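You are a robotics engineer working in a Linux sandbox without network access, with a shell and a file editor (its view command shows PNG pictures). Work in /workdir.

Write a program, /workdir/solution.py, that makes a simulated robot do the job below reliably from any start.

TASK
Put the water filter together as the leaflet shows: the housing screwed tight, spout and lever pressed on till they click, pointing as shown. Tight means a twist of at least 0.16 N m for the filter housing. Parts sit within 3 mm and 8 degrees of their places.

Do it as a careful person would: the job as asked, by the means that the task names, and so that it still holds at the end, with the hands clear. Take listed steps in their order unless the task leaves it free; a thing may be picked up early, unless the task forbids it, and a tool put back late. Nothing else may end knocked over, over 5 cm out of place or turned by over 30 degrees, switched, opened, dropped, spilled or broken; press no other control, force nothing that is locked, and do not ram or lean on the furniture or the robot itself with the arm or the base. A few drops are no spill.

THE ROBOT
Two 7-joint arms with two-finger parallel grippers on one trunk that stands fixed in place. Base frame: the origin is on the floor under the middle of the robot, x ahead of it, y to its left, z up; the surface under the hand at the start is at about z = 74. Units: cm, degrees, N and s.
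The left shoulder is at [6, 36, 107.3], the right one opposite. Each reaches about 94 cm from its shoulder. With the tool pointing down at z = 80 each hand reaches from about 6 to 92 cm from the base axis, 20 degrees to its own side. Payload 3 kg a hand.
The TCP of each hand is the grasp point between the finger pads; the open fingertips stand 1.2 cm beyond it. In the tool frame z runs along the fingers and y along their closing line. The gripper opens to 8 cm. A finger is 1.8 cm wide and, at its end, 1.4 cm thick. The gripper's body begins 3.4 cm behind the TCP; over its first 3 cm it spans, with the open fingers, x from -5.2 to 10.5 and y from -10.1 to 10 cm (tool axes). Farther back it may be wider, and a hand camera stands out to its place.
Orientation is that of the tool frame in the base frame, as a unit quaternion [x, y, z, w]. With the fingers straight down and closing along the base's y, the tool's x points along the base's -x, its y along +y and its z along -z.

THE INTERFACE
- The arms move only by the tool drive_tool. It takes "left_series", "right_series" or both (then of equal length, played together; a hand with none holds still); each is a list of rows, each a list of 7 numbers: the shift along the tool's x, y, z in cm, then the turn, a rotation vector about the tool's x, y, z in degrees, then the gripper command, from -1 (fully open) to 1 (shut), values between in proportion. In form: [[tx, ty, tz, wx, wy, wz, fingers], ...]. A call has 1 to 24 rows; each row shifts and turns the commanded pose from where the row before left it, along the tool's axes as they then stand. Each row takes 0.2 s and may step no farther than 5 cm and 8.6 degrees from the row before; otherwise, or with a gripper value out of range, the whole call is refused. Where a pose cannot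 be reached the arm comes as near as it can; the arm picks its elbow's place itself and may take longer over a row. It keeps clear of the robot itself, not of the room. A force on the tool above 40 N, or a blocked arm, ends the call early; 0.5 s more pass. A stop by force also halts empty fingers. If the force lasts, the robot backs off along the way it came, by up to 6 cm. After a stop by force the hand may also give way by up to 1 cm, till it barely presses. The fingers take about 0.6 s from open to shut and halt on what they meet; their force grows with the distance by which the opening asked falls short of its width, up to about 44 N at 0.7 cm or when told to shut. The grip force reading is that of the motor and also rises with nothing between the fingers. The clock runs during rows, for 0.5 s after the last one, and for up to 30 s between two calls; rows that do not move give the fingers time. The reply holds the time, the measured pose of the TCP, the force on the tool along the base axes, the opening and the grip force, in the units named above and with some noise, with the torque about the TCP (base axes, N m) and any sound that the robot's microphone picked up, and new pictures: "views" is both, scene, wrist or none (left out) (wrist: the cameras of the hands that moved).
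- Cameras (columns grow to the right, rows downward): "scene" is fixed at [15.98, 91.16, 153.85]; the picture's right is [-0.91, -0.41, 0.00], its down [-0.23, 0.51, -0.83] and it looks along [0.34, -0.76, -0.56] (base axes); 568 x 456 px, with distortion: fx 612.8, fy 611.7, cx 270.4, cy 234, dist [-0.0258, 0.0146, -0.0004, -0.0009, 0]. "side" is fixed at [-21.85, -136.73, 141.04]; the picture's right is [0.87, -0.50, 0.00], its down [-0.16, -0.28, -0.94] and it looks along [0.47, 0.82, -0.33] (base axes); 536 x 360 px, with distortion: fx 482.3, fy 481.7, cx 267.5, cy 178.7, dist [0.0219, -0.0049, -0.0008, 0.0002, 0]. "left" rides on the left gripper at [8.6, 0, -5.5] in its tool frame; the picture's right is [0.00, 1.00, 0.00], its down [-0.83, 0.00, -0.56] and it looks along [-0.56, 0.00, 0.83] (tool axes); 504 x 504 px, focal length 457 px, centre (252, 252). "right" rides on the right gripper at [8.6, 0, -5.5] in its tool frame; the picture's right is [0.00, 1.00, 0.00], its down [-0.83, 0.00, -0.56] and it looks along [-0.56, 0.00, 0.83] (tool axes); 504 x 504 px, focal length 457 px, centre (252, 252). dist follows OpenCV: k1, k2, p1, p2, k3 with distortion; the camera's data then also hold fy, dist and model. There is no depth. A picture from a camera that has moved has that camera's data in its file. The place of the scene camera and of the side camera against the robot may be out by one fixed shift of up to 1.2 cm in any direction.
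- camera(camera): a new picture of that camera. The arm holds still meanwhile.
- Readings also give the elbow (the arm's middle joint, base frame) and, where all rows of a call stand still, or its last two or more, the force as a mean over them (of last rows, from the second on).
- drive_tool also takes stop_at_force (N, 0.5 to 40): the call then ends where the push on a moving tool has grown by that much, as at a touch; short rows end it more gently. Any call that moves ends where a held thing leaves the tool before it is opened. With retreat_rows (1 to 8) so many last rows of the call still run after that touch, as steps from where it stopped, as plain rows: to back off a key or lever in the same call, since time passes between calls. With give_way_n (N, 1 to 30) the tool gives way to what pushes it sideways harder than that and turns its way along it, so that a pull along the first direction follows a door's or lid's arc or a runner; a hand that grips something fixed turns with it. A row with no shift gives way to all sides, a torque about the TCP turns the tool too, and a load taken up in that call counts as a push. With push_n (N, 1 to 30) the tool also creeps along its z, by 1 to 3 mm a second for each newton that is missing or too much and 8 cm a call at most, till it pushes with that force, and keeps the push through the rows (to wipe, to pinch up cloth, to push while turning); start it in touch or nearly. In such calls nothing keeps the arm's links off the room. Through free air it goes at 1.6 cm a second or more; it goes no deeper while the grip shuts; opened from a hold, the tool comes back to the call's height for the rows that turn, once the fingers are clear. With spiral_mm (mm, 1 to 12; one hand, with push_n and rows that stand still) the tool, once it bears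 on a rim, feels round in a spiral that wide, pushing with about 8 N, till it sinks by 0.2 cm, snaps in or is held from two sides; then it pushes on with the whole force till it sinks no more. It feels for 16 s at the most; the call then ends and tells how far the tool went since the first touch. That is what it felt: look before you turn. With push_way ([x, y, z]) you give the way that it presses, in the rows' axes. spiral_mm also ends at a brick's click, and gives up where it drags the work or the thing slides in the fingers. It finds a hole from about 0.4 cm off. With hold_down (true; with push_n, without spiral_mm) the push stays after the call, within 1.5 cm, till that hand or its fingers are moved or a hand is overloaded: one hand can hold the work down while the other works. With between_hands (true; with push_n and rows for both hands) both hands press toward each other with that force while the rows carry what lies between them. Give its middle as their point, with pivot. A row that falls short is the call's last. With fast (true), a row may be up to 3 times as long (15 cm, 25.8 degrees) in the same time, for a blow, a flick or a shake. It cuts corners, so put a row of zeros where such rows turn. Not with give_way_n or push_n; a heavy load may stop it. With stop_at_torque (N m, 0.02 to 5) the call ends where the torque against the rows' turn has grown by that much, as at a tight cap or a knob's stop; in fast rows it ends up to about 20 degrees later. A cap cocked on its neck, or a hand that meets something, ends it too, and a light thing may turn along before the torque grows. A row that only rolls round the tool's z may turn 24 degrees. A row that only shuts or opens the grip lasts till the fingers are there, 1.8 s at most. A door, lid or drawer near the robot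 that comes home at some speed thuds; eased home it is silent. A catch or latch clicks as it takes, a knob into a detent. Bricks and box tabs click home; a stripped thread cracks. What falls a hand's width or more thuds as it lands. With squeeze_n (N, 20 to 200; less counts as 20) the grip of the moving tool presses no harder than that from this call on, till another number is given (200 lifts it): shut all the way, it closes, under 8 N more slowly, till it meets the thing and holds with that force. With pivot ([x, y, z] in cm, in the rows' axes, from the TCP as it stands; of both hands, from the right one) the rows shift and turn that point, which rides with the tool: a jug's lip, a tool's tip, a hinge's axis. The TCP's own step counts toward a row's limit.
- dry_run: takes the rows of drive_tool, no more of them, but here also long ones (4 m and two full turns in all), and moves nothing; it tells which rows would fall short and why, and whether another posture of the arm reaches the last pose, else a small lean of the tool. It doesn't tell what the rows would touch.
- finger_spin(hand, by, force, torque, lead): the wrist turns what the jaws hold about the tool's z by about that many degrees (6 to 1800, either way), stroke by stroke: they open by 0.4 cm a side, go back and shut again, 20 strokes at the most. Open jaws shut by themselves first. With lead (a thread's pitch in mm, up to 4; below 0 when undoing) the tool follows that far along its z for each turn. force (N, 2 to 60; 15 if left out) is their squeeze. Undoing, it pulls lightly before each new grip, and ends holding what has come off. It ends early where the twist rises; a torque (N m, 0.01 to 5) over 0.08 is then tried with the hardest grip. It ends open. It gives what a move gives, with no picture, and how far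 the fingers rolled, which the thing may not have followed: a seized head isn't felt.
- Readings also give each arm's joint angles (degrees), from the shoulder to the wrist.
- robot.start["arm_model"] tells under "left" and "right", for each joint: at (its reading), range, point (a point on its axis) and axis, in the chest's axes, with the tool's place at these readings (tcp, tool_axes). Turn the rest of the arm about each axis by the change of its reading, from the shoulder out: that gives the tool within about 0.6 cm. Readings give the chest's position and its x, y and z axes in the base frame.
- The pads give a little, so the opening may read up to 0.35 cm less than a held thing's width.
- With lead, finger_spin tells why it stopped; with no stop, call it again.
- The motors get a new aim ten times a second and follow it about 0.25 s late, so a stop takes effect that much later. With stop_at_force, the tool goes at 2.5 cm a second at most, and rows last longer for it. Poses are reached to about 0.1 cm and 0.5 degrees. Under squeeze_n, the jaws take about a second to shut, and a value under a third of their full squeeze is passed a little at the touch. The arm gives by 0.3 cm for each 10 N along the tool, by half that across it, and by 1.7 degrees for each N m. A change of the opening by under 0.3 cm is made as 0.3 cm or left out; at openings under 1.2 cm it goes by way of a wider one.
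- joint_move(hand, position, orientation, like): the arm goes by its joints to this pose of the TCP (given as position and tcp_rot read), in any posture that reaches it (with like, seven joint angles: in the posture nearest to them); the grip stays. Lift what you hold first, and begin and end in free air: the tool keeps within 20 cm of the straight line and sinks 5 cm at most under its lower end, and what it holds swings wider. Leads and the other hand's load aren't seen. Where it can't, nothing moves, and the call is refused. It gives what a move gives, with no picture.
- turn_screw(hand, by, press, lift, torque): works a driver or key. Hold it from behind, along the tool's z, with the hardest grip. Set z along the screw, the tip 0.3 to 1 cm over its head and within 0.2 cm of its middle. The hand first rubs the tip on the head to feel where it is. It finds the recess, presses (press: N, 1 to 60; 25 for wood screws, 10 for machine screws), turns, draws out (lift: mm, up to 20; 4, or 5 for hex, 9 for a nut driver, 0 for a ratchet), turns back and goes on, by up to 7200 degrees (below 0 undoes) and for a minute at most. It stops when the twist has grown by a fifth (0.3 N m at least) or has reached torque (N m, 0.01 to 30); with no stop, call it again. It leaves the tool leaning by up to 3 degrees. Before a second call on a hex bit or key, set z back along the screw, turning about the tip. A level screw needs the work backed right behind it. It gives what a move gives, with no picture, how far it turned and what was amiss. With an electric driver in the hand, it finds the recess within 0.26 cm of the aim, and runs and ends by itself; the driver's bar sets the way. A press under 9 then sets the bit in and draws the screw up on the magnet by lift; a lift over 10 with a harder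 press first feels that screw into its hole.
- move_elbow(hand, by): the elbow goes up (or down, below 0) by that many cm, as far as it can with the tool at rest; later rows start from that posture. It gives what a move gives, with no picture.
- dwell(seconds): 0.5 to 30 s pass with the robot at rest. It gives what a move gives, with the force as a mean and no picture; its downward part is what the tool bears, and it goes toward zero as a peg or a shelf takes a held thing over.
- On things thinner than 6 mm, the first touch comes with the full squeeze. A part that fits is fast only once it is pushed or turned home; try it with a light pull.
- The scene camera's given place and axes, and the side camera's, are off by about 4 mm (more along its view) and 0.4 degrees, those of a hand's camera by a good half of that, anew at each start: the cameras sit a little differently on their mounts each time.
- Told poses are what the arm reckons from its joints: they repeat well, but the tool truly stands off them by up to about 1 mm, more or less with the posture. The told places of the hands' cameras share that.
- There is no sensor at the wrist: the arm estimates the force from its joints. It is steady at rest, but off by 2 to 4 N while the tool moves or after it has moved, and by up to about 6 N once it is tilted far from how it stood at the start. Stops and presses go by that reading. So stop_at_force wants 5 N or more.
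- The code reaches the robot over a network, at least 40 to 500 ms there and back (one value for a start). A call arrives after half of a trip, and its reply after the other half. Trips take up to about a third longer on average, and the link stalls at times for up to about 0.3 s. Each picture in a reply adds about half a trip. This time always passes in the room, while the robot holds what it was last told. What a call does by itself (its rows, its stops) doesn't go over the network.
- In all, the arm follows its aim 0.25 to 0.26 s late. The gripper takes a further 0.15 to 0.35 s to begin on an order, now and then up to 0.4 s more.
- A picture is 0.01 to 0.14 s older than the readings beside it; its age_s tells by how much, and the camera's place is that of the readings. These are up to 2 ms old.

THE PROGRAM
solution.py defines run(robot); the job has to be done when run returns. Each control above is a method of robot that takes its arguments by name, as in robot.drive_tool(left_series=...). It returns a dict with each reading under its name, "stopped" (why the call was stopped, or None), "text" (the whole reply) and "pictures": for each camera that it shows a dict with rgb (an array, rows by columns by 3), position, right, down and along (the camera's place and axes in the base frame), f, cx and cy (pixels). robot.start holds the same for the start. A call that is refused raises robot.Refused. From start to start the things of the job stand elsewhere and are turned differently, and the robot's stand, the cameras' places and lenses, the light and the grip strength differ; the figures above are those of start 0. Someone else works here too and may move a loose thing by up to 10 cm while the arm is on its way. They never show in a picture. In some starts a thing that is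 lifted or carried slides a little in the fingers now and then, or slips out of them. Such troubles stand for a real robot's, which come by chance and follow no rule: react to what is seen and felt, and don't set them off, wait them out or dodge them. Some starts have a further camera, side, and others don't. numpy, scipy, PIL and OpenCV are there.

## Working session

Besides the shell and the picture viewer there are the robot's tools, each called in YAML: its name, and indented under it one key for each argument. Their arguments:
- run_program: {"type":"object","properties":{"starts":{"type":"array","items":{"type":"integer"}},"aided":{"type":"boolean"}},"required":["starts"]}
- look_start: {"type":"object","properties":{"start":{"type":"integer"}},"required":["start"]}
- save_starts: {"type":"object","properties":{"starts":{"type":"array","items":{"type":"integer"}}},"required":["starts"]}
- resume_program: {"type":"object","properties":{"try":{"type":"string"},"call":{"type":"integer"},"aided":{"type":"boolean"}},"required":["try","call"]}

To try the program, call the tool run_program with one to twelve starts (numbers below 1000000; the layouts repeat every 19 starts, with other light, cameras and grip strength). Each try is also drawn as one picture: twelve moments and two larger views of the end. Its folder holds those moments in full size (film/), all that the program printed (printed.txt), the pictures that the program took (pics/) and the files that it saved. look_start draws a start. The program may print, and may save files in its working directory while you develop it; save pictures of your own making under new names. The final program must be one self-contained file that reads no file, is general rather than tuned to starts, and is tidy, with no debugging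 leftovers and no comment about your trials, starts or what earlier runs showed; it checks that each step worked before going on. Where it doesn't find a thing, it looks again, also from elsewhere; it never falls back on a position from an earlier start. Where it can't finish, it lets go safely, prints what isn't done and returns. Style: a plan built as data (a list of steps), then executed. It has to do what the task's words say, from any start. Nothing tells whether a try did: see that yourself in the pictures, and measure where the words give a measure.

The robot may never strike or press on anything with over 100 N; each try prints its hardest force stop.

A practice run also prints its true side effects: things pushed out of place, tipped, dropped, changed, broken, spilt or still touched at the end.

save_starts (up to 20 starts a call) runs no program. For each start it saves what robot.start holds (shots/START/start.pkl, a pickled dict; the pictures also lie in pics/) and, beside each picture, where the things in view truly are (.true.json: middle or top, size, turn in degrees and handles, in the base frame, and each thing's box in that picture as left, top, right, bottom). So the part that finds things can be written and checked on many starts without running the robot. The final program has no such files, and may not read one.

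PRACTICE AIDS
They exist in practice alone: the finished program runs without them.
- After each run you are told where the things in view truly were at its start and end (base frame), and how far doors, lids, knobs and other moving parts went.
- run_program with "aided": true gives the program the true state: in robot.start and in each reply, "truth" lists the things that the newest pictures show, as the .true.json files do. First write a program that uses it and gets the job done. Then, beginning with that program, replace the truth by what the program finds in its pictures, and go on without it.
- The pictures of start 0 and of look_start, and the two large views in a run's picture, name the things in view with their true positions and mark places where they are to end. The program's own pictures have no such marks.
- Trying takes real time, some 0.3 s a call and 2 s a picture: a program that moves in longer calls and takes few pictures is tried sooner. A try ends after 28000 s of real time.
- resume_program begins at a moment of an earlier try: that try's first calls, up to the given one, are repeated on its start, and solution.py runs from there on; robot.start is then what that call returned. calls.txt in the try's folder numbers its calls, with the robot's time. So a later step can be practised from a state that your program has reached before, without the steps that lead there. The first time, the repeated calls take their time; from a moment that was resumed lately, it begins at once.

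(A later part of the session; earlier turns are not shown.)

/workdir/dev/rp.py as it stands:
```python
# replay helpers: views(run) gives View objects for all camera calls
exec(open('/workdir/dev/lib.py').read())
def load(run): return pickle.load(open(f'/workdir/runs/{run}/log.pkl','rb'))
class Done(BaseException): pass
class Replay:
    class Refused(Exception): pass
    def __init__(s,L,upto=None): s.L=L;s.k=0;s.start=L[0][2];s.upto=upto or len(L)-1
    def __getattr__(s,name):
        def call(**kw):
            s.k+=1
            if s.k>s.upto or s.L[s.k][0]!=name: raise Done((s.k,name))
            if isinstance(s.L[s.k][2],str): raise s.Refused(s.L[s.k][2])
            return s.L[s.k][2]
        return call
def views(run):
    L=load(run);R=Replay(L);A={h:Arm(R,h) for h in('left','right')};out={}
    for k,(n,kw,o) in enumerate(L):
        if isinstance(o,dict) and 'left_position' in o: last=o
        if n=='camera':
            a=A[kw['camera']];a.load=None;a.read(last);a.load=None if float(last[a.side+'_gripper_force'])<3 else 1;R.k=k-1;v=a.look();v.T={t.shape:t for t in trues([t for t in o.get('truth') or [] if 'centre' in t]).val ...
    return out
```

```bash
cd /workdir/dev && cat src/h_*.py
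```

```text
# ---------------------------------------------------------------- choosing grips and ways

LOOK_FROM = 7.0
CRUISE = TABLE + 23.0


class Room:
    """What stands on the table: known things, and clutter of which only the rough bulk is known.

    The things count as smaller by `leeway`. `shunned` lists arms with tool poses at which something went wrong.
    """

    def __init__(self, things, clutter, shunned, leeway):
        self.things, self.clutter, self.shunned, self.leeway = things, clutter, shunned, leeway
        self.points = np.vstack([np.zeros((0, 3))] + [thing.skin for thing in things])

    @staticmethod
    def least_gaps(points, poses, bodies):
        gaps = np.full(len(poses), 3.0)
        for body in bodies:
            low, high = body.shape.hull.min(0) - 3, body.shape.hull.max(0) + 3
            for k, pose in enumerate(poses):
                local = carry(inverse(pose @ body.pose), points)
                local = local[((local > low) & (local < high)).all(1)]
                if len(local):
                    gaps[k] = min(gaps[k], body.shape.gap(local).min())
        return gaps

    def clearance(self, poses, bodies):
        """How near the bodies, which ride with the tool, come to a known thing at each pose; 3 cm at the most."""
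        places = np.reshape(poses, (-1, 4, 4))[:, :3, 3]
        low, high = places.min(0, initial=999) - 32, places.max(0, initial=-999) + 32
        near = ((self.points > low) & (self.points < high)).all(1)
        return self.least_gaps(self.points[near], poses, bodies) + self.leeway

    def mishaps(self, arm, tools):
        """How often something went wrong for the arm near each of the tool poses."""
        return sum((np.linalg.norm(tools[:, :3, 3] - pose[:3, 3], axis=1) < 3)
                   & (np.einsum("kij,ij->k", tools[:, :3, :3], pose[:3, :3]) > 2.6)
                   for other, pose in self.shunned if other is arm)

    def arm_clearance(self, chain, joints):
        balls = chain.balls(joints)
        gaps = [thing.gap(balls) for thing in self.things if thing.shape is LEAFLET] + [balls[..., 2] - TABLE - 6]
        return np.min(gaps, axis=(0, 2)) - 6.0


def lowest(poses, bodies):
    """The height of the lowest point of the bodies at each pose."""
    poses = np.reshape(poses, (-1, 4, 4))
    return (poses[:, 2, :3] @ np.vstack([body.hull for body in bodies]).T).min(1) + poses[:, 2, 3]


def way_across(chain, start, end, joints):
    """Poses and postures that lead from start to end within the joints' ranges, by the shorter turn if it can be."""
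    short = spin_between(start, end)
    for spin in (short, short - 360 * np.sign(short)):
        path = between(start, end, spin, stride=1.5, swing=3.75)
        postures, spare = chain.follow(path, joints)
        if spare[2:].min(initial=9) > 2:
            return path, postures
    return None, None


def is_clear(poses, bodies, room, margin):
    """At which of the poses the bodies keep the margin from the table and the things on it."""
    return ((lowest(poses, bodies) > TABLE + 1.5 * margin) & (room.clearance(poses, bodies) > margin)
            & (room.least_gaps(room.clutter, poses, bodies) > margin - 1))


def sagging(path, ends, bodies, room):
    """The level path, let down with gentle slopes wherever there is room under it, at its ends to the heights given."""
    path, sag = np.array(path), np.zeros(len(path))
    for depth in range(1, 25):
        deeper = sag == depth - 1
        if deeper.any():
            sag[deeper] += is_clear(shift(z=-depth) @ path[deeper], bodies, room, 2.1)
    sag[[0, -1]] = np.minimum(sag[[0, -1]], path[0, 2, 3] - np.array(ends))
    apart = np.abs(np.subtract.outer(range(len(path)), range(len(path))))
    sag = (sag + 1.5 * np.maximum(apart - 1, 0)).min(1)
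    return [raised(pose, -depth) for pose, depth in zip(path, sag)]


def way_by_rows(arm, goal, room):
    """Poses that lead to the goal low over the table, rising only where the things on the way require it."""
    ends = arm.aim[2, 3], goal[2, 3]
    for height in range(0, 22, 2):
        start, end = [at_level(pose, max(ends) + height) for pose in (arm.aim, goal)]
        across, postures = way_across(arm.chain, start, end, arm.joints)
        if across is None or not is_clear([start] * (height > 0) + across[:-1], arm.bodies, room, 1.0).all():
            continue
        low = sagging([start] + across, ends, arm.bodies, room)
        for path in (low, [start] + across):
            postures, spare = arm.chain.follow(path, arm.joints)
            if spare[3:].min(initial=9) > 2 and room.arm_clearance(arm.chain, postures).min() > 1:
                return between(arm.aim, path[0], stride=3) + path[:0:-2][::-1] + between(path[-1], goal, stride=3)
    return None


def way_up(chain, pose, joints, bodies, level, straighten):
    """Poses that lift the bodies to a level and turn the tool toward pointing down, as far as the arm can do so.

    Gives them with the last posture.
    """
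    top = raised(pose, max(level - lowest(pose, bodies)[0], 0))
    axis = np.cross(top[:3, 2], -Z)
    turned = frame(top[:3, 3], (turn(unit(axis), straighten * (180 - lean(top))) @ top)[:3, :3])
    path = [pose] + between(pose, top) * (distance(pose, top) > 0.5) + between(top, turned) * (angle(top, turned) > 5)
    postures, spare = chain.follow(path, joints)
    count = 1 + np.cumprod(spare[1:] > 0).sum()
    return path[:count], postures[count - 1]


def way_by_joints(arm, goal, room):
    """Poses that lead up from the tool and down to the goal, and the posture to swing into between them."""
    bodies, posture, ways = arm.bodies, arm.chain.postures([goal])[0][0], []
    for level, straighten in itertools.product(CRUISE + np.arange(0, 21, 4), (0.0, 0.6)):
        up, start = way_up(arm.chain, arm.aim, arm.joints, bodies, level, straighten)
        down, end = way_up(arm.chain, goal, posture, bodies, level, straighten)
        sweep = np.linspace(start, end, 24)
        tools = arm.chain.forward(sweep)[0]
        margin = min(room.clearance(tools[1:-1], bodies).min() - 2.5, room.arm_clearance(arm.chain, sweep).min() - 1,
                     lowest(tools, bodies).min() - TABLE - 12)
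        ways.append((margin, (up[1:], down[::-1], end)))
        if margin > 0:
            break
    return max(ways, key=first)[1]


class Grip(NamedTuple):
    """A way to hold a part: the tool's pose in the part's frame, and the part's width between the pads."""
    tool: np.ndarray
    width: float
    for_seating: bool
    cost: float
    slack: float = 1.8
    back_out: float = 0.0

    @property
    def opening(self):
        return min(self.width + self.slack, 8.0)


def grips(shape, height, width, spins=(0,), tilts=(0,), for_seating=True, cost=0.0, depth=PAD_MIDDLE, axis=UPRIGHT):
    """The grips at a height on the z of the frame `axis`, `depth` beyond the TCP, that leave the part room."""
    found = []
    for spin, tilt in itertools.product(spins, tilts):
        tool = axis @ shift(z=height) @ turn(Z, spin) @ DOWN @ turn(Y, tilt) @ shift(z=-depth)
        skin = carry(inverse(tool), shape.skin)
        if PALM.gap(skin).min() > 0.25 and Fingers(width + 0.3).gap(skin).min() > 0.04:
            found.append(Grip(tool, width, for_seating, cost + abs(tilt) / 60))
    return found


class Reach:
    """How well each arm can hold a part at a pose: by each grip, and in each of the part's equal positions."""

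    def __init__(self, arms, pose, equals, grips, room):
        self.places = np.array([pose @ equal for equal in equals])
        tools = np.array([self.places @ grip.tool for grip in grips]).reshape(-1, 4, 4)
        openings = np.repeat([grip.opening for grip in grips], len(equals))
        gaps = np.minimum(lowest(tools, hand(8)[:1]) - TABLE - 0.3, 2.0)
        for opening in set(openings):
            gaps[(openings == opening) & (lowest(tools, hand(opening)[1:]) < TABLE - 0.2)] = -1
        postures = {arm: self.postures(arm.chain, tools, gaps > 0.3, room) for arm in arms}
        gaps[np.max([spare for _, spare in postures.values()], axis=0) < 5] = -1
        crowding = np.zeros(len(tools))
        for opening, height in itertools.product(set(openings), (0, 3, 6)):
            some = (openings == opening) & (gaps > 0.3)
            gaps[some] = np.minimum(gaps[some], room.clearance(shift(z=height) @ tools[some], hand(opening)))
            if height == 0:
                crowding[some] = np.clip(1 - Room.least_gaps(room.clutter, tools[some], hand(opening)), 0, 2)
        self.worth, self.joints = {}, {}
        for arm, (joints, spare) in postures.items():
            worth = np.minimum(spare, 30) / 30 + np.sqrt(np.maximum(gaps, 0)) * 1.5 - crowding
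            mishaps = room.mishaps(arm, tools)
            worth -= np.abs(joints[:, [2, 4]]).sum(1) / 200 + mishaps
            usable = (spare >= 5) & (gaps > 0.3) & (mishaps < 2)
            self.worth[arm] = np.where(usable, worth, -np.inf).reshape(len(grips), -1)
            self.joints[arm] = joints.reshape(len(grips), -1, 7)

    @staticmethod
    def postures(chain, tools, some, room):
        """The postures for some of the tool poses, and the degrees that they have to spare there and just above."""
        joints, spare = np.zeros((len(tools), 7)), np.full(len(tools), -90.0)
        if some.any():
            joints[some], there = chain.postures(tools[some])
            above = chain.solve(shift(z=LOOK_FROM) @ tools[some], joints[some], 4)[1]
            spare[some] = np.where(room.arm_clearance(chain, joints[some]) > 1, np.minimum(there, above), -90)
        return joints, spare

    def by_grip(self):
        return np.max([worth.max(1) for worth in self.worth.values()], axis=0)


class Hold:
    """The reach of a part that an arm holds already."""

    def __init__(self, arm):
        self.places = np.array([arm.held.pose])
        self.worth, self.joints = {arm: np.zeros((1, 1))}, {arm: arm.joints[None, None]}


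class Leg(NamedTuple):
    """One carry: the part's pose as it is taken and as it is put down, and whether that is on its seat."""
    worth: float
    arm: Arm
    grip: Grip
    start: np.ndarray
    end: np.ndarray
    to_seat: bool = False


def best_leg(start, end, grips):
    """The best carry between two reaches that needs no change of posture on the way, or None."""
    legs = []
    likeness = np.einsum("sij,eij->se", start.places[:, :3, :3], end.places[:, :3, :3])
    turning = np.degrees(np.arccos(np.clip((likeness - 1) / 2, -1, 1)))
    for arm in start.worth:
        swing = np.abs(start.joints[arm][:, :, None] - end.joints[arm][:, None]).max(-1)
        worth = start.worth[arm][:, :, None] + end.worth[arm][:, None] - swing / 300 - turning / 250
        worth -= np.array([grip.cost for grip in grips])[:, None, None]
        ranked = np.argsort(-worth, axis=None)[:np.isfinite(worth).sum()]
        for rank in np.unique(np.geomspace(1, len(ranked), 12).astype(int)) if len(ranked) else []:
            g, s, e = np.unravel_index(ranked[rank - 1], worth.shape)
            legs.append((worth[g, s, e], arm, grips[g], start.places[s], end.places[e], start.joints[arm][g, s]))
    for *leg, joints in sorted(legs, key=first, reverse=True):
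        leg = Leg(*leg)
        tools = [place @ leg.grip.tool for place in (leg.start, leg.end)]
        level = max(tool[2, 3] for tool in tools) + LOOK_FROM
        if way_across(leg.arm.chain, *[at_level(tool, level) for tool in tools], joints)[0]:
            return leg
    return None


def best_few(grips, worth, count=10):
    order = np.argsort(-(worth - [grip.cost for grip in grips]))
    order = order[np.isfinite(worth[order])]
    return [grips[k] for k in order[::len(order) // count + 1]]


def plan_leg(arms, step, pose, seat, stops, room):
    """The next carry of a part: to its seat if one grip serves both ends, else to a stop for a new grip, else None."""
    def reach(at, grips):
        return Reach(arms, at, step.equals, grips, room)

    seating = [grip for grip in step.grips if grip.for_seating]
    seating = [grip for grip, worth in zip(seating, reach(seat, seating).by_grip()) if np.isfinite(worth)]
    if not seating:
        return None
    at_seat = reach(seat, seating)
    holder = next((arm for arm in arms if arm.load), None)
    if holder:
        taking, at_start = [holder.grip._replace(tool=inverse(holder.load.pose))], Hold(holder)
        direct = holder.grip.for_seating and best_leg(at_start, reach(seat, taking), taking)
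    else:
        direct = best_leg(reach(pose, seating), at_seat, seating)
    if direct:
        return direct._replace(to_seat=True)
    if not holder:
        taking = best_few(step.grips, reach(pose, step.grips).by_grip())
        if not taking:
            return None
        at_start = reach(pose, taking)
    seating = best_few(seating, at_seat.by_grip())
    at_seat, routes, dead_ends = reach(seat, seating), [], []
    for stop in stops:
        leg = best_leg(at_start, reach(stop, taking), taking)
        last = leg and best_leg(reach(stop, seating), at_seat, seating)
        if last:
            routes.append((leg.worth + last.worth - distance(pose, stop) / 40, leg))
        elif leg and distance(pose, stop) > 5:
            dead_ends.append((leg.worth, leg))
        if len(routes) == 6:
            break
    return max(routes or dead_ends or [(0, None)], key=first)[1]
```

```bash
cd /workdir/dev && sed -n 1,330p src/i_job.py
```

```text
# ---------------------------------------------------------------- the plan

class Put(NamedTuple):
    """Putting one part in its place."""
    part: str
    seat: np.ndarray        # the part's pose in the frame of the base
    grips: list
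    equals: list            # turns after which the part is the same
    looks: tuple            # heights over the seat at which part and seat are compared; nothing touches above the last
    lower_to: float = 0.0   # height over the seat to which it is lowered
    short_by: float = 0.3   # how far above that it may come to a stop
    pushes: tuple = (6, 12)  # N with which it is lowered straight, before it feels round for the way in
    clicks: bool = False    # whether it is then pressed home, or let go
    centre_on: str = None   # a seated part whose top guides this one
    squeeze: float = 9.0    # how far the jaws are asked to shut beyond the part's width

    @property
    def let_go_at(self):
        return 0.0 if self.clicks else self.lower_to

    def in_a_crowd(self):
        """The same step with the jaws opened less, and more turns of the hand to choose from."""
        yaws = (0, -5, 5) if KINDS[self.part].round else (0,)
        return self._replace(grips=[grip._replace(slack=0.9) for grip in self.grips],
                             equals=[equal @ turn(Z, yaw) for equal in self.equals for yaw in yaws])

    def __str__(self):
        return f"press the {self.part} on till it clicks" if self.clicks else f"put the {self.part} on"


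class Tighten(NamedTuple):
    """Screwing a part down by its knob, pressing on it so that the base does not turn along."""
    part: str
    seat: np.ndarray        # the part's pose in the frame of the base, before the first turn
    knob: Grip
    pitch: float            # cm a turn
    travel: float           # cm from where the thread takes to where the part bears
    push: float             # N
    twist: float            # N m

    def __str__(self):
        return f"screw the {self.part} tight"


SPINS = [turn(Z, spin) for spin in range(0, 360, 15)]


def either_way_up(height):
    return SPINS + [shift(z=height) @ UPSIDE_DOWN @ spin for spin in SPINS]


def spare_grips(shape, height, width, tilts, **more):
    """Grips for standing a part up or getting it out of a crowd."""
    return grips(shape, height, width, tilts=tilts, for_seating=False, **more)


def across_spout(height, tilts, axis=UPRIGHT, cost=1.0):
    """Grips with the fingertips on the tube of a spout that lies on its side."""
    found = spare_grips(SPOUT, height, 0.9, tilts, spins=(90, 270), depth=0.85, cost=cost, axis=axis)
    return [grip._replace(back_out=2.5) for grip in found]


def on_arch(bend):
    return shift(2.7, 0, 8.6) @ turn(Y, bend) @ shift(-2.7)


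ASIDE = (-30, -15, 15, 30)
ON_THREAD = POST @ shift(z=3.4)

PLAN = [
    Put("seal", POST @ shift(z=2.6),
        grips(SEAL, 1.05, 2.6)
        + spare_grips(SEAL, 1.4, 2.6, (-45, -38))
        + spare_grips(SEAL, 1.2, 2.6, ASIDE),
        either_way_up(1.2), looks=(5.3, 3.7), lower_to=1.45, short_by=1.4, pushes=(6,), squeeze=0.35),
    Put("cartridge", POST @ shift(z=3.8),
        grips(CARTRIDGE, 4.2, 3.4)
        + spare_grips(CARTRIDGE, 5.9, 3.4, (-45, -50))
        + spare_grips(CARTRIDGE, 5.9, 3.4, (0, -70, -90) + ASIDE, cost=1.0),
        either_way_up(7.3), looks=(4.2, 2.5)),
    Put("sleeve", POST @ shift(z=2.6),
        grips(SLEEVE, 5.4, 5.0)
        + spare_grips(SLEEVE, 6.8, 5.0, (-45, -55))
        + spare_grips(SLEEVE, 7.2, 5.0, (0, -70, -90) + ASIDE, cost=1.0),
        either_way_up(8.4), looks=(10.8, 9.0), centre_on="cartridge"),
    Put("stopper", POST @ shift(z=10.1),
        grips(STOPPER, 2.4, 1.8)
        + spare_grips(STOPPER, 2.7, 1.8, ASIDE, cost=1.0),
        SPINS, looks=(3.6, 1.6), centre_on="cartridge"),
    Put("housing", ON_THREAD,
        grips(HOUSING, 12.2, 3.8)
        + spare_grips(HOUSING, 12.35, 3.8, (-45, -55, -65, -78, -90), depth=0.5)
        + spare_grips(HOUSING, 12.35, 3.8, (45, 55, 65), depth=0.5, cost=0.7)
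        + spare_grips(HOUSING, 9.0, 7.0, (-55, -70), depth=0.8, cost=2.0)
        + spare_grips(HOUSING, 6.0, 7.0, (-90, 90), depth=0.8, cost=2.0),
        SPINS, looks=(11.2, 1.1)),
    Tighten("housing", ON_THREAD, first(grips(HOUSING, 12.4, 3.8)), pitch=0.3, travel=0.75, push=16, twist=0.3),
    Put("spout", IN_SOCKET,
        grips(SPOUT, 8.4, 0.9, tilts=(0, -6, 6, -12, 12))
        + grips(SPOUT, 8.4, 0.9, spins=(-15, 15, 165, 195), tilts=(0, -12, 12), cost=2.0)
        + [grip for height in (4.3, 5.6, 7.0) for grip in across_spout(height, (-90, 62, 70, 78, 90))]
        + [grip for height in (4.3, 5.6) for grip in across_spout(height, (-55, -62), cost=2.5)]
        + [grip for bend in (0, 45, 90, 135, 180) for grip in across_spout(0, (-90, -70, 70, 90), on_arch(bend))],
        [UPRIGHT], looks=(4.0, 2.1), lower_to=0.25, clicks=True),
    Put("lever", STEM @ shift(z=3.15),
        grips(LEVER, 1.35, 2.5, spins=range(0, 360, 6), tilts=(-35, -30, -25, 0, 15, 20, 25, 30)),
        [UPRIGHT], looks=(3.8, 1.6), lower_to=0.3, short_by=0.25, clicks=True),
]

STATIONS = [[(34, 33, 20), (34, 6, 20), (52, 16, 14)],
            [(30, 18, 8), (44, 42, 10), (50, 4, 4), (54, 28, 8)]]
LIFT = 2.2
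FOUND, STILL_THERE, SITS = 1.1, 0.85, 0.7
MOST_ROUNDS, MOST_TROUBLES, MOST_STROKES = 30, 8, 30


def station(x, y, pitch, height=50.0):
    """The tool pose that holds the camera over a point of the table, pitched forward."""
    return shift(x, y, TABLE + height) @ turn(Y, -pitch) @ DOWN @ turn(Z, 90) @ inverse(CAMERA)


# ---------------------------------------------------------------- carrying it out

class Job:
    def __init__(self, robot):
        self.arms = {side: Arm(robot, side) for side in ("left", "right")}
        self.things, self.seated, self.unsure = {}, [], set(KINDS)
        self.top, self.leaflets, self.clutter = np.zeros(GROUND.shape[:2], bool), [], np.zeros((0, 3))
        self.sought, self.misses, self.shunned, self.turned, self.faults = None, {}, [], 0.0, []

    # -- knowing where things are

    def others(self, *names):
        return [thing for name, thing in self.things.items() if name not in names]

    def room(self, *without, leeway=0.0):
        return Room(self.others(*without) + self.leaflets, self.clutter, self.shunned, leeway)

    def note(self, name, thing):
        """Record where a thing is. What is seated rides with the base."""
        if name == "base" and self.seated:
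            motion = thing.pose @ inverse(self.things["base"].pose)
            self.things.update({part: self.things[part].moved(motion) for part in self.seated})
        self.things[name] = thing
        self.unsure.discard(name)

    def note_miss(self, name):
        """Record that a thing did not show from close by. After two such looks the place is ruled out."""
        here = np.linalg.norm((GROUND - self.things[name].middle)[..., :2], axis=2) < 3
        self.misses[name] = self.misses.get(name, 0) + here
        if self.misses[name][here].max(initial=0) >= 2:
            del self.things[name]

    def views_from(self, arm, poses):
        """Pictures from those of the tool poses that the arm can get to."""
        views = []
        for pose in filter(arm.reaches, poses):
            with contextlib.suppress(Blocked):
                self.swing(self.use(arm), pose)
                views.append(arm.look())
                views[-1].in_front += [arm.held] if arm.load else []
        return views

    def survey(self, places):
        """Look over the whole table with both hands."""
        views = [view for side, sign in (("left", 1), ("right", -1))
                 for view in self.views_from(self.arms[side], [station(x, sign * y, pitch) for x, y, pitch in places])]
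        if not views:
            raise Trouble("no hand gets over the table")
        search = Search(views, [])
        self.top |= search.table_top()
        self.leaflets = self.leaflets or search.leaflets(self.top)
        search.account_for(*self.leaflets)
        self.recognise(search, self.top)
        self.clutter = search.clutter(self.top)

    def recognise(self, search, area):
        """Check the things that the views should show, and search the area for those that are missing."""
        loose = [name for name in KINDS if name not in self.seated]
        for name in loose:
            thing = self.things.get(name)
            if thing is not None and any(view.shows(view.project(thing.hull)).mean() > 0.8 for view in search.views):
                score, seen = Search(search.views, self.others(name)).judge(thing)
                self.unsure.add(name)
                if score > FOUND:
                    self.note(name, seen)
        search.account_for(*self.others(*self.unsure))
        for name in [name for name in loose if name in self.unsure]:
            score, thing = 0.0, None
            if name == "spout" and "stand" not in self.unsure:
                in_stand = Thing(SPOUT, self.things["stand"].pose @ IN_STAND)
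                self.things.setdefault(name, in_stand)
                score, thing = search.judge(in_stand)
            if score < STILL_THERE:
                score, thing = search.find(KINDS[name], area & (self.misses.get(name, 0) < 2))
                if score < FOUND:
                    continue
            self.note(name, thing)
            search.account_for(thing)

    def look_near(self, name):
        """Look from above round the place where the thing was last."""
        x, y, _ = self.things[name].middle
        arm = self.arms["left" if y > 0 else "right"]
        views = self.views_from(arm, [station(np.clip(x - 14, 30, 54), y + side, 16, 44) for side in (-7, 7)])
        if views:
            near = np.hypot(GROUND[..., 0] - x, GROUND[..., 1] - y) < 25
            self.recognise(Search(views, self.leaflets), self.top & near)

    def look_for(self, name):
        """Look where the thing was last, then over the whole table, then from other places."""
        self.sought = name
        if name in self.things:
            self.look_near(name)
        for places in STATIONS:
            if name in self.unsure:
                self.survey(places)
        if name in self.unsure:
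            self.misses.pop(name, None)
            raise Trouble(f"the {name} is not to be seen")

    # -- getting about

    @property
    def holder(self):
        return next((arm for arm in self.arms.values() if arm.load), None)

    def use(self, arm):
        """Get the other arm out of this one's way."""
        for other in self.arms.values():
            if other is not arm and distance(other.aim, other.park) > 3:
                self.swing(other, other.park)
        return arm

    def swing(self, arm, goal):
        """Go to the goal by the joints, high above everything."""
        if not self.top.any() and arm.aim[2, 3] < CRUISE + 9:
            arm.line(at_level(arm.aim, CRUISE + 10))
        up, down, joints = way_by_joints(arm, goal, self.room())
        arm.follow(up)
        arm.jump(down[0], joints)
        arm.follow(down[1:])

    def carry_to(self, arm, place):
        """Bring what the arm holds to the place, low over the table if it can be."""
        goal = place @ inverse(arm.load.pose)
        path = way_by_rows(self.use(arm), goal, self.room())
        if path is None:
            self.swing(arm, goal)
        else:
            arm.follow(path)

    def stops(self, name, here):
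        """Poses in which a part can rest on its way: first standing, then as it is turned now; the nearest first."""
        kind, stops, tips = KINDS[name], [], [UPRIGHT]
        if kind.round and abs(lean(here.pose) - 90) < 30:
            tips.append(LYING)
        if name == "spout":
            stops = [self.things["base"].pose @ IN_SOCKET @ turn(Z, yaw) for yaw in range(-120, 141, 20)]
            tips = [tip for tip in kind.tips if tip[2, :3] @ here.pose[2, :3] > 0.5]
        inland = cv2.distanceTransform(self.top.astype(np.uint8), cv2.DIST_L2, 3) * CELL > 8
        spots = GROUND[::8, ::8][inland[::8, ::8]]
        spots = spots[np.argsort(np.linalg.norm(spots - here.middle, axis=1))]
        taken = np.vstack([self.room(name).points, self.clutter])[:, :2]
        free = np.array([np.linalg.norm(taken - spot[:2], axis=1).min() for spot in spots])
        for tip in tips:
            rest = resting(kind.shape, tip)[0]
            roomy = spots[free > np.abs(carry(rest, kind.shape.hull)[:, :2]).max() + 3.5]
            yaws = [0] if kind.round and tip is UPRIGHT else range(0, 360, 60)
            stops += [frame(spot) @ turn(Z, yaw) @ rest for spot in roomy[:48 // len(yaws)] for yaw in yaws]
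        return stops

    # -- taking a part

    def take(self, step, leg):
        """Go to the part, look at it from close by, grip it and lift it a little."""
        arm, name, grip = self.use(leg.arm), step.part, leg.grip
        self.swing(arm, raised(leg.start @ grip.tool, LOOK_FROM))
        arm.grip = grip
        arm.let_go()
        search = Search([arm.look()], self.others(name))
        score, thing = search.judge(Thing(KINDS[name].shape, leg.start), np.array([0.3, 0.3, 0.02, 0.2, 0.2, 3.0]))
        if not KINDS[name].round:
            score, thing = search.judge_turn(thing)
        self.unsure.add(name)
        if score < STILL_THERE - 0.15 * (name == self.sought):
            self.note_miss(name)
            raise Trouble(f"the {name} is not where it was")
        tool = thing.pose @ grip.tool
        tool = raised(tool, max(TABLE + 0.12 - lowest(tool, hand(arm.width))[0], 0))
        arm.line(raised(tool, LOOK_FROM - 2.5))
        if arm.feel_to(tool, 8, 0.25) > (0.3 if grip.for_seating else 0.55):
            raise Trouble(f"the hand met something on its way to the {name}")
        arm.close_on(name, step.squeeze)
        self.note(name, thing)
        del self.things[name]
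        load = Thing(rubber_seal(arm.width + 0.04) if name == "seal" else thing.shape, inverse(arm.aim) @ thing.pose)
        arm.load = load.moved(shift(y=-carry(load.pose, carry(grip.tool, PAD_MIDDLE * Z))[1]))
        if name == "spout" and lean(thing.pose) < 10:
            self.draw_out(step, arm)
        else:
            arm.line(raised(arm.aim, LIFT), stride=0.75)
            self.see_load(arm, arm.look())

    def draw_out(self, step, arm):
        """Set the spout upright in its hole, so that it does not jam, and see that the stand stays behind."""
        peg = carry(arm.held.pose, 0.7 * Z)
        upright = frame(peg - 0.7 * Z) @ turn(Z, heading(arm.held.pose)) @ inverse(arm.load.pose)
        arm.follow(between(arm.aim, upright, swing=1.0) + between(upright, raised(upright, LIFT), stride=0.4))
        view = arm.look()
        self.see_load(arm, view)
        if "stand" not in self.unsure and distance(self.things["stand"].pose, upright) < 4:
            search = Search([view], self.others("stand") + [arm.held])
            stays, comes = [search.judge(self.things["stand"].moved(shift(z=z))) for z in (0, LIFT)]
            if comes[0] > stays[0]:
                arm.feel_to(upright, 6)
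                self.release(step, arm, arm.held.pose)
                raise Trouble("the stand came up with the spout")
            self.note("stand", stays[1])

    def see_load(self, arm, view):
        """Find how the part sits in the fingers now: as before, or slid or swung in them."""
        hinge, search = arm.aim @ shift(z=PAD_MIDDLE), Search([view], self.others())
        score, kept = search.judge(arm.held, np.array([0.06, 0.02, 0.01, 0.5, 0.7, 1.5]), hinge)
        loose = np.array([0.25, 0.03, 0.3, 0.6, 5.0, 2.0])
        guesses = [arm.held.moved(shift(z=-drop)) for drop in (0, 0.8, 1.6, 2.4)]
        better, slid = max([search.judge(guess, loose, hinge) for guess in guesses], key=first)
        pinched = Thing(Fingers(arm.width), arm.aim).gap(slid.skin).min() < 0.2
```

```bash
cd /workdir/dev && sed -n 331,650p src/i_job.py
```

```text
        if pinched and better > score + (0.08 if distance(slid.pose, kept.pose) > 0.25 else 0.18):
            score, kept = better, slid
        arm.load = kept.moved(inverse(arm.aim))
        return score

    # -- putting it down

    def seat_of(self, step):
        seat = self.things["base"].pose @ step.seat
        if step.centre_on:
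            guide = self.things[step.centre_on]
            seat[:2, 3] = carry(guide.pose, guide.shape.hull[:, 2].max() * Z)[:2]
        return seat

    def see_base(self, view, doubt, *in_front):
        """Find the base in a close view."""
        thing, support = fit(self.things["base"], [view], self.others("base") + list(in_front),
                             np.array([doubt, doubt, 0, 0, 0, 5 * doubt]))
        if support < 0.3:
            self.unsure.add("base")
            raise Trouble("the base is not where it was")
        self.note("base", thing)

    def tool_for(self, step, arm, place):
        """The tool pose that puts the held part at the place, with no needless turn of a round one."""
        if KINDS[step.part].round:
            place = place @ turn(Z, -heading(inverse(arm.held.pose) @ place))
        return place @ inverse(arm.load.pose)

    def release(self, step, arm, place):
        """Let go of the part, which then rests at the place, and leave it: backward if it overhangs a finger."""
        self.note(step.part, Thing(KINDS[step.part].shape, place))
        arm.let_go()
        if arm.grip.back_out:
            arm.line(arm.aim @ shift(z=-arm.grip.back_out), stride=1.0)
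        arm.line(raised(arm.aim, LOOK_FROM), stride=1.5)

    def set_down(self, step, leg):
        """Rest the part at a stop and let go of it."""
        arm = leg.arm
        if step.part == "spout" and lean(leg.end) < 10:
            self.insert(step._replace(seat=inverse(self.things["base"].pose) @ leg.end, short_by=0.8), leg)
        else:
            self.carry_to(arm, raised(leg.end, 2.0))
            self.see_load(arm, arm.look())
            tool = self.tool_for(step, arm, leg.end)
            arm.line(raised(tool, 1.2))
            arm.feel_to(raised(tool, -0.3), 5, 0.12)
        self.release(step, arm, leg.end)

    def compare(self, step, arm, doubt):
        """See the held part and its seat in one picture. Gives the part's pose in the frame of the seat."""
        view = arm.look()
        self.see_base(view, doubt, arm.held)
        self.see_load(arm, view)
        return inverse(self.seat_of(step)) @ arm.held.pose

    def line_up(self, step, arm):
        """Compare part and seat in pictures from lower and lower, till the part is right above it."""
        self.compare(step, arm, 0.35)
        for height in step.looks[-1:] * 3:
            tool = raised(self.tool_for(step, arm, self.seat_of(step)), height)
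            arm.line(at_level(tool, max(tool[2, 3], arm.aim[2, 3] - 0.5)))
            if arm.aim[2, 3] > tool[2, 3] + 0.05 and arm.feel_to(tool, 6, 0.25) > 0.3:
                raise Trouble(f"the {step.part} met something above its seat")
            miss = self.compare(step, arm, 0.12)
            if np.linalg.norm(miss[:2, 3]) < 0.1 and lean(arm.held.pose) < 1.0:
                return

    def insert(self, step, leg):
        """Carry the part over its seat, line it up and lower it, feeling for the way in if it meets a rim."""
        arm = leg.arm
        self.carry_to(arm, raised(leg.end, step.looks[0] - step.let_go_at))
        self.line_up(step, arm)
        tool = self.tool_for(step, arm, self.seat_of(step))
        arm.line(raised(tool, step.looks[-1] - 0.1))
        goal = raised(tool, step.lower_to)
        if all(arm.feel_to(goal, force, 0.15) > min(step.short_by, 0.3) for force in step.pushes):
            arm.feel_for_hole()
        if arm.pose[2, 3] > goal[2, 3] + step.short_by:
            raise Trouble(f"the {step.part} does not go down to its seat")

    def point_right(self, step, arm):
        """Let go of the part, which stands loose on its seat, to see which way it points; then turn it as need be."""
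        self.release(step, arm, raised(self.seat_of(step), step.lower_to))
        if not self.see_on_base(step.part, arm.look(), 0.35):
            self.unsure.add(step.part)
            raise Trouble(f"the {step.part} does not stand on its seat")
        seat = raised(self.seat_of(step), step.lower_to)
        off = heading(inverse(seat) @ self.things[step.part].pose)
        tool = seat @ turn(Z, off) @ arm.grip.tool
        arm.line(raised(tool, 2.5))
        if arm.feel_to(tool, 8, 0.25) > 0.3:
            raise Trouble(f"the hand met something on its way to the {step.part}")
        arm.close_on(step.part)
        if abs(off) > 1.5:
            arm.follow(between(arm.aim, seat @ arm.grip.tool, swing=2.0))

    def click(self, step, arm):
        """Press the part till it is heard to snap in."""
        for force in (26, 34):
            if not arm.clicked:
                arm.play([raised(arm.aim, -0.08 * k) for k in range(1, 25)], stop_at_force=force)
                arm.ease_off()

    def press_home(self, step, arm):
        """Point the part and press it in, with a new grip if it does not click."""
        for _ in range(3):
            if not arm.clicked:
                self.point_right(step, arm)
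                self.click(step, arm)
        if not arm.clicked:
            raise Trouble(f"the {step.part} does not click")

    def seat(self, step, leg):
        """Put the part on its seat, let go and look whether it sits there."""
        arm, name = leg.arm, step.part
        arm.clicked = False
        self.insert(step, leg)
        if step.clicks:
            self.press_home(step, arm)
        self.release(step, arm, self.seat_of(step))
        self.seated.append(name)
        seen = self.see_on_base(name, arm.look(), 0.35)
        off = abs(heading(inverse(self.seat_of(step)) @ self.things[name].pose))
        if step.clicks and seen and off > 8:
            self.faults.append(f"the {name} points {off:.0f} degrees off")
        if not step.clicks and not seen:
            self.rule_out_elsewhere(name)

    def see_on_base(self, name, view, doubt):
        """Find the base, and the part on it, in a close view. False if the part does not show clearly."""
        on_base = inverse(self.things["base"].pose) @ self.things[name].pose
        self.see_base(view, doubt)
        search, thing = Search([view], []), Thing(KINDS[name].shape, self.things["base"].pose @ on_base)
        score, thing = search.judge(thing, np.array([0.08, 0.08, 0.15, 0.5, 0.5, 3.0]))
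        if not KINDS[name].round:
            score, thing = search.judge_turn(thing)
        if score > SITS:
            self.note(name, thing)
        return score > SITS

    def rule_out_elsewhere(self, name):
        """A part that went on by feel but does not show clearly counts as seated if it lies nowhere around."""
        on_base = inverse(self.things["base"].pose) @ self.things[name].pose
        self.seated.remove(name)
        self.unsure.add(name)
        self.look_near(name)
        seat = self.things["base"].pose @ on_base
        if name not in self.unsure and distance(self.things[name].pose, seat) > 3:
            raise Trouble(f"the {name} has come off its seat")
        self.note(name, Thing(KINDS[name].shape, seat))
        self.seated.append(name)

    def next_leg(self, step):
        """Plan with room to spare if there is any, else with less."""
        here = self.holder.held if self.holder else self.things[step.part]
        seat, stops = raised(self.seat_of(step), step.let_go_at), self.stops(step.part, here)
        for way, leeway in ((step, 0.0), (step.in_a_crowd(), 0.1), (step.in_a_crowd(), 0.7)):
            leg = plan_leg(list(self.arms.values()), way, here.pose, seat, stops, self.room(step.part, leeway=leeway))
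            if leg:
                return leg
        self.survey(STATIONS[0])
        raise Trouble(f"no hand can bring the {step.part} to its seat")

    def put(self, step):
        """Do what the part needs next: look for it, take it, or put it down. True once it is seated."""
        missing = self.unsure & {"base", step.part}
        if missing:
            self.look_for(min(missing))
        elif step.part not in self.seated:
            leg = self.next_leg(step)
            self.shunned.append((leg.arm, (leg.end if self.holder else leg.start) @ leg.grip.tool))
            (self.take if not self.holder else self.seat if leg.to_seat else self.set_down)(step, leg)
            self.shunned.pop()
        return step.part in self.seated

    # -- screwing

    def screwed(self, step):
        """The pose of the part as far as it is screwed down."""
        return raised(self.things["base"].pose @ step.seat, -min(step.pitch * self.turned / 360, step.travel))

    def knob_of(self, step, arm):
        """The tool pose on the knob, with the wrist as it stands."""
        tool = self.screwed(step) @ step.knob.tool
        return tool @ turn(Z, heading(inverse(tool) @ arm.aim))

    def go_to_knob(self, step):
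        """Bring the hand that is best placed over the knob, unless one is there already. Gives its arm."""
        arm = min(self.arms.values(), key=lambda arm: distance(arm.aim, self.screwed(step)))
        if distance(arm.aim, raised(self.knob_of(step, arm), LOOK_FROM)) > 3:
            reach = Reach(list(self.arms.values()), self.screwed(step), SPINS, [step.knob], self.room(step.part))
            leg = best_leg(reach, reach, [step.knob])
            if not leg:
                raise Trouble(f"no hand can reach the knob of the {step.part}")
            arm = self.use(leg.arm)
            self.swing(arm, raised(leg.start @ step.knob.tool, LOOK_FROM))
            self.see_base(arm.look(), 0.35)
        arm.grip = step.knob
        arm.let_go()
        return arm

    def grip_anew(self, step, arm):
        """Turn the open hand back as far as the wrist goes, clear of the part, and grip the knob."""
        arm.line(raised(self.knob_of(step, arm), 0.5))
        arm.roll(12 - arm.roll_room(-1), 22)
        arm.line(self.knob_of(step, arm))
        arm.close_on(step.part)

    def stroke(self, step, arm, degrees, rate, pressing):
        """Turn the knob while pressing on it, with a new grip if need be. True if the twist stopped the stroke."""
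        if arm.roll_room(1) < 30:
            arm.play([raised(arm.aim, 0.05 * step.push * pressing)])
            arm.let_go()
            arm.aim = arm.pose
            self.grip_anew(step, arm)
        room = arm.roll_room(1)
        stopped = arm.roll(min(degrees, room - 8), rate, wait=4, push_n=step.push, stop_at_torque=step.twist)
        self.turned += room - arm.roll_room(1)
        return "torque" in str(stopped)

    def tighten(self, step):
        """Turn the part in strokes, slowly near the end, till it is down and two strokes in a row meet the twist."""
        if "base" in self.unsure:
            self.look_for("base")
        arm = self.go_to_knob(step)
        self.grip_anew(step, arm)
        expected, firm = 360 * step.travel / step.pitch, 0
        for _ in range(MOST_STROKES):
            free_run = expected - 140 - self.turned
            degrees, rate = (20, 2) if firm else (80, 4) if free_run < 30 else (min(free_run, 200), 10)
            firm = firm + 1 if self.stroke(step, arm, degrees, rate, not firm) else 0
            if firm == 2 or self.turned > expected + 400:
                break
        if firm < 2:
            raise Trouble(f"the {step.part} does not get tight")
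        if self.turned < expected - 330:
            back = min(90, arm.roll_room(-1) - 8)
            arm.roll(-back, 6)
            self.turned -= back
            raise Trouble(f"the {step.part} binds before it is down")
        self.release(step, arm, raised(self.things["base"].pose @ step.seat, -step.travel))
        self.see_on_base(step.part, arm.look(), 0.5)
        return True

    # -- going through the plan

    def back_off(self):
        """Take the hands up and away from whatever they touch."""
        for arm in self.arms.values():
            if arm.aim[2, 3] < CRUISE:
                if arm.grip and not arm.load:
                    arm.let_go()
                arm.line(raised(arm.aim, 4), stride=1.5)

    def note_drop(self, step):
        arm = self.holder
        self.things[step.part], arm.load = Thing(KINDS[step.part].shape, arm.held.pose), None
        self.unsure.add(step.part)

    def do(self, step):
        """Work at the step till it is done. After a trouble, back off and go on from what is seen then."""
        work, troubles, shaken = self.put if isinstance(step, Put) else self.tighten, [], False
        for _ in range(MOST_ROUNDS):
            try:
                if shaken:
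                    shaken = False
                    self.back_off()
                if work(step):
                    return
            except Trouble as trouble:
                if isinstance(trouble, Dropped):
                    self.note_drop(step)
                troubles, shaken = troubles + [trouble], True
                if len(troubles) == MOST_TROUBLES:
                    break
        raise Trouble(troubles[-1] if troubles else "it makes no headway")

    def put_away(self, step):
        """Rest what a hand still holds on the table, or else on whatever is under it."""
        arm = self.holder
        here = [arm.grip._replace(tool=inverse(arm.load.pose))]
        for stop in self.stops(step.part, arm.held):
            leg = best_leg(Hold(arm), Reach([arm], stop, step.equals, here, self.room()), here)
            if leg:
                return self.set_down(step, leg)
        arm.feel_to(raised(arm.aim, TABLE - lowest(arm.aim, arm.bodies)[0]), 6)
        return self.release(step, arm, arm.held.pose)

    def wind_up(self, step):
        """Leave the hands empty and clear of the work, as far as that can be done."""
        chores = [self.back_off, lambda: self.holder and self.put_away(step)]
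        for chore in chores + [functools.partial(self.use, arm) for arm in self.arms.values()]:
            try:
                chore()
            except Dropped:
                self.note_drop(step)
            except Trouble as trouble:
                self.faults.append(str(trouble))


def run(robot):
    job = Job(robot)
    for number, step in enumerate(PLAN):
        try:
            job.do(step)
        except Trouble as trouble:
            job.faults += [f"{step}: {trouble}"] + [str(later) for later in PLAN[number + 1:]]
            break
    job.wind_up(step)
    for fault in job.faults:
        print("Not done:", fault)
```

```bash
cd /workdir/dev && cat tail.py && cat n.sh sum.sh r8.py && ls /workdir /workdir/tries 2>/dev/null | head -80
```

```text
# ---- development logging
import pickle, time, traceback
np.set_printoptions(precision=2, suppress=True, linewidth=200)
_DROP=[]
_LOG, _NOTES, _ST = [], [], {'t': 0, 'truth': {}}
_CEN={'seal':('rubber seal',(0,0,.6)),'cartridge':('carbon cartridge',(0,0,3.65)),'sleeve':('pleated sleeve',(0,0,4.2)),'stopper':('cartridge stopper',(0,0,1.3)),'housing':('filter housing',(0,0,6.5)),'spout':('filter spout',(2.45,0,5.87)),'lever':('filter lever',(0,-1.05,.9)),'base':('water filter base',(0,.9,2.9)),'stand':('spout stand',(0,0,1.35))}
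def _say(*a): _NOTES.append(f"{len(_LOG)-1:3d} {_ST['t']:6.1f} "+' '.join(str(x) for x in a))
def _err(name, thing):
    t=_ST['truth'].get(_CEN[name][0]); c=carry(thing.pose,_CEN[name][1]); s=f"{name} {c} h{heading(thing.pose):.1f} l{lean(thing.pose):.1f}"
    return s+(f" ERR {c-t['centre']} true yaw {t['yaw']} tilt {t['tilt']}" if t else '')
def _inhand(o):
    j=_ST.get('job')
    if not j or 'left_position' not in o: return
    for h,a in j.arms.items():
        if a.load is None: _ST.pop(h,None); continue
        n=next((n for n,k in KINDS.items() if k.shape is a.load.shape),'seal'); t=[t for t in o.get('truth') or [] if t['name']==_CEN[n][0]]
        if not t: continue
        p=carry(inverse(frame(o[h+'_position'],Rotation.from_quat(o[h+'_tcp_rot']).as_matrix())),t[0]['centre'])
        p0=_ST.get(h,carry(a.load.pose,_CEN[n][1]))
        if np.linalg.norm(p-p0)>.25: _say('  SLID',n,p-p0,'tilt',t[0]['tilt'],'z',t[0]['centre'][2],'w',o[h+'_width']); p0=p
        _ST[h]=p0
def _moved(o):
    j=_ST.get('job'); last=_ST.setdefault('last',{})
    for t in o.get('truth') or []:
        if 'tilt' not in t or 'centre' not in t or t['name'].startswith('divider') or t['name']=='leaflet': continue
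        p=last.get(t['name']); last[t['name']]=t
        if p is None: continue
        near=min([np.linalg.norm(np.subtract(o[h+'_position'],t['centre'])) for h in('left','right') if h+'_position' in o] or [0])
        held=j and any(a.load is not None and _CEN[next((n for n,k in KINDS.items() if k.shape is a.load.shape),'seal')][0]==t['name'] for a in j.arms.values())
        d=np.subtract(t['centre'],p['centre'])
        if not held and (np.linalg.norm(d)>1.6 or abs(t['tilt']-p['tilt'])>10): _say('  MOVED',t['name'],d,'to',t['centre'],'tilt',t['tilt'],'dyaw',wrap(t['yaw']-p['yaw']),'hand',round(near))
    _ST['now']=last
def _state():
    n=_ST.get('now',{}); b=n.get('water filter base')
    if not b: return ''
    B=frame(b['centre'])@turn(Z,b['yaw'])@frame(-np.array(_CEN['base'][1]))
    return f"base {b['centre'][:2]} {b['yaw']} "+' '.join(f"{k} {carry(inverse(B),n[v[0]]['centre']).round(1)} y{wrap(n[v[0]]['yaw']-b['yaw']):.0f} t{n[v[0]]['tilt']}" for k,v in _CEN.items() if k==_ST.get('part') and v[0] in n)
class _Proxy:
    def __init__(s, robot): s._r = robot; s.start = robot.start; s.Refused = robot.Refused; _LOG.append(('start', {}, dict(robot.start)))
    def __getattr__(s, name):
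        def call(**kw):
            if len(_LOG)>650: raise RuntimeError('watchdog')
            j=_ST.get('job');a=j and j.holder
            if a and _ST.get('part') in _DROP and name=='drive_tool' and len(kw)==1 and len(rows:=list(kw.values())[0])>=5 and np.abs(np.array(rows)[:,:3]).sum()>8:
                _DROP.remove(_ST['part']);k=list(kw)[0];g=rows[0][6];z=a.pose[2,3];n=2
                wide=1-(a.grip.width+1.2)/4
                s._r.drive_tool(**{k:rows[:2]+[r[:6]+[wide] for r in rows[2:5]]});kw={k:[[0]*6+[g]]}
                o=dict(s._r.drive_tool(**kw));o['stopped']='the held thing left the tool';_LOG.append((name,kw,o));_say('FORCED DROP');_inhand(o);_moved(o);return o
            try: o = getattr(s._r, name)(**kw)
            except s.Refused as e: _LOG.append((name, kw, str(e))); _say('REFUSED',name,e); raise
            _LOG.append((name, kw, dict(o))); _ST['t']=o.get('time_s',_ST['t'])
            if name=='camera': _ST['truth']={t['name']:t for t in o.get('truth') or [] if 'centre' in t}
            _inhand(o); _moved(o)
            h='left' if 'left_series' in kw or kw.get('hand')=='left' else 'right'
            if o.get('stopped') or o.get('heard') or 'push_n' in kw: _say('   *',name,{k:v for k,v in kw.items() if 'series' not in k and k not in('position','like','orientation')},'|',str(o.get('stopped'))[:70],'| heard',o.get('heard'),'z',o[h+'_position'][2],'F',o[h+'_contact_force'],'T',o[h+'_wrist_torque'],'w',o[h+'_width'],'j7',o[h+'_joint angles'][6],_state())
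            return o
        return call
def _wrap(cls,name,after=None,before=None):
    f=getattr(cls,name)
    def g(*a,**k):
        if before: before(*a,**k)
        try: r=f(*a,**k)
        except Trouble as e:
            if not getattr(e,'said',0): _say('TROUBLE in',name,e); e.said=1
            raise
        if after: after(r,*a,**k)
        return r
    setattr(cls,name,g)
_fit=fit
def fit(*a,**k):
    r=_fit(*a,**k); _ST['sup']=r[1]; return r
_wrap(Search,'judge',lambda r,*a,**k:_ST.update(score=r[0]))
_wrap(Job,'note',lambda r,j,n,t:_say('  note',_err(n,t),f"sup {_ST.get('sup',0):.2f} score {_ST.get('score',0):.2f}"))
_wrap(Job,'see_load',lambda r,j,arm,*a:_say('  load',_err(next((n for n,k in KINDS.items() if k.shape is arm.load.shape),'seal'),arm.held),f"sup {r:.2f} w {arm.width} inhand {arm.load.pose[:3,3]}"))
_wrap(Job,'take',lambda r,j,s,leg:None,lambda j,s,leg:_say('TAKE',s.part,leg.arm.side,'tilt',round(lean(leg.grip.tool@DOWN)),'worth',round(leg.worth,1)))
for _n in 'survey look_for set_down seat tighten click see_on_base point_right rule_out_elsewhere put_away look_near'.split(): _wrap(Job,_n,None,lambda *a,_n=_n,**k:_say(_n.upper()))
_wrap(Job,'put');_wrap(Job,'tighten');_wrap(Job,'see_on_base',lambda r,*a:_say('  seen',r));_wrap(Job,'stroke',lambda r,j,*a:_say('  turned',round(j.turned),r));_wrap(Job,'do',None,lambda j,s:_ST.update(job=j,part=s.part))
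_run = run
def run(robot):
    try: _run(_Proxy(robot))
    except Exception: print(traceback.format_exc()[-100:]); _say(traceback.format_exc())
    finally: pickle.dump(_LOG, open('log.pkl', 'wb')); open('notes.txt','w').write('\n'.join(_NOTES)+'\n')
#!/bin/bash
# n.sh run-dir [pattern]: condensed notes
cat /workdir/runs/$1/notes.txt | sed 's/drive_tool//; s/stopped in row//; s/stop_at_//; s/(right hand)//; s/(left hand)//; s/the torque grew by.*| heard/TQ |/; s/the force on the tool changed.*| heard/FO |/; s/heard None//; s/true yaw/Y/; s/| None//g; s/, .push_way.: [^]]*]//' | grep -E "${2:-.}" | cut -c1-${3:-230}
#!/bin/bash
# sum.sh NNN : troubles of a batch
P="TROUBLE|SLID|MOVED|REFUSED|FORCED|Error|spiral|RULE"
for d in /workdir/runs/$1_*; do r=$(basename $d); echo "== $r"; ./n.sh $r "${2:-$P}" ${3:-150} | grep -v 'SLID seal.*tilt [0-6] \|MOVED rubber seal .* 77.2\]' | head -${4:-14}; done
exec(open('/workdir/dev/rp.py').read())
ims=[]
for a in sys.argv[1:]:
    r,ks=a.split(':');V=views(r);print(r,list(V))
    for k in ks.split(','):
        k=min(V,key=lambda j:abs(j-int(k)));im=np.ascontiguousarray(V[k].rgb[::-1,::-1]);cv2.putText(im,f'{r[-3:]}:{k}',(5,495),0,.7,(255,255,0),2);ims.append(im)
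tile(ims,4)
/workdir:
dev
pics
runs
shots
solution.py
start0
```

```bash
cd /workdir/dev && ./n.sh 036_start95 . 200 | awk '$1>=112 && $1<=160'
```

```text
114  207.6 SEE_ON_BASE
114  207.6   note base [64.91 -3.15 76.91] h-177.5 l0.0 ERR [-0.09 -0.05  0.01] Y -177.0 tilt 0 sup 0.63 score -0.14
114  207.6   note stopper [68.2  -2.09 85.4 ] h-177.3 l0.3 ERR [-0.   -0.09 -0.1 ] Y -8.0 tilt 0 sup 0.75 score 1.66
114  207.6   seen True
114  207.6 TAKE housing right tilt 78 worth 2.7
123  229.5   note housing [ 68.83 -21.71  77.59] h-62.5 l90.0 ERR [-0.17 -0.11 -0.01] Y 28.0 tilt 90 sup 0.28 score 1.10
125  230.9   load housing [ 68.64 -21.86  78.06] h-63.4 l90.3 ERR [-0.36 -0.26 -1.74] Y 10.0 tilt 90 sup 0.62 w 3.81 inhand [12.01  0.41  4.72]
125  230.9 SET_DOWN
128  243.7   load housing [ 66.84 -26.94  82.38] h120.1 l1.0 ERR [-1.06  1.16 -0.32] Y -47.0 tilt 0 sup 0.46 w 3.78 inhand [12.01  0.23  4.76]
130  249.3   note housing [ 66.84 -27.    80.5 ] h120.0 l0.0 ERR [-1.06  1.1  -2.2 ] Y -47.0 tilt 0 sup 0.28 score 0.28
132  252.5 TAKE housing right tilt 0 worth 6.0
137  262.6 TROUBLE in take the housing is not where it was
139  265.5 LOOK_FOR
139  265.5 LOOK_NEAR
144  271.3   note base [64.95 -3.08 76.91] h-177.1 l0.0 ERR [-0.05  0.02  0.01] Y -177.0 tilt 0 sup 0.68 score 1.59
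144  271.3   note housing [ 67.77 -28.25  80.5 ] h120.0 l0.0 ERR [-0.13 -0.05 -0.  ] Y -47.0 tilt 0 sup 0.64 score 1.22
144  271.3   note stand [ 48.67 -21.27  75.35] h-59.9 l0.0 ERR [ 0.07 -0.27  0.05] Y -60.0 tilt 0 sup 0.63 score 1.55
144  271.3   note lever [48.39 -2.52 74.91] h-170.7 l0.0 ERR [-0.01 -0.02  0.01] Y -171.0 tilt 0 sup 0.79 score 1.56
144  271.3   note spout [ 50.99 -24.99  81.1 ] h-56.7 l3.0 ERR [0.09 0.11 0.  ] Y -60.0 tilt 3 sup 0.65 score 0.97
144  271.3 TAKE housing right tilt 0 worth 6.0
151  285.0   note housing [ 67.79 -28.27  80.49] h-0.4 l0.0 ERR [-0.11 -0.07 -0.01] Y -47.0 tilt 0 sup 0.48 score 1.09
153  286.4   load housing [ 67.82 -28.29  82.67] h-0.3 l0.1 ERR [-0.08 -0.09 -0.03] Y -47.0 tilt 0 sup 1.13 w 3.85 inhand [-0.1   0.05 12.5 ]
153  286.4 SEAT
155  291.9   note base [64.93 -3.08 76.91] h-177.3 l0.0 ERR [-0.07  0.02  0.01] Y -177.0 tilt 0 sup 0.60 score 0.74
155  291.9   load housing [68.12 -1.98 95.09] h2.7 l0.3 ERR [-0.08  0.02 -0.01] Y -44.0 tilt 0 sup 1.27 w 3.85 inhand [-0.11  0.04 12.5 ]
158  300.0   note base [64.84 -3.14 76.91] h-177.5 l0.0 ERR [-0.16 -0.04  0.01] Y -177.0 tilt 0 sup 0.47 score 0.87
158  300.0   load housing [68.18 -2.08 85.02] h2.5 l0.3 ERR [-0.02 -0.08 -0.08] Y -44.0 tilt 0 sup 1.30 w 3.85 inhand [-0.1   0.05 12.5 ]
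160  305.0   note housing [68.1  -2.1  83.91] h-177.5 l0.0 ERR [-0.1  -0.1  -1.19] Y -44.0 tilt 0 sup 0.31 score 0.80
```

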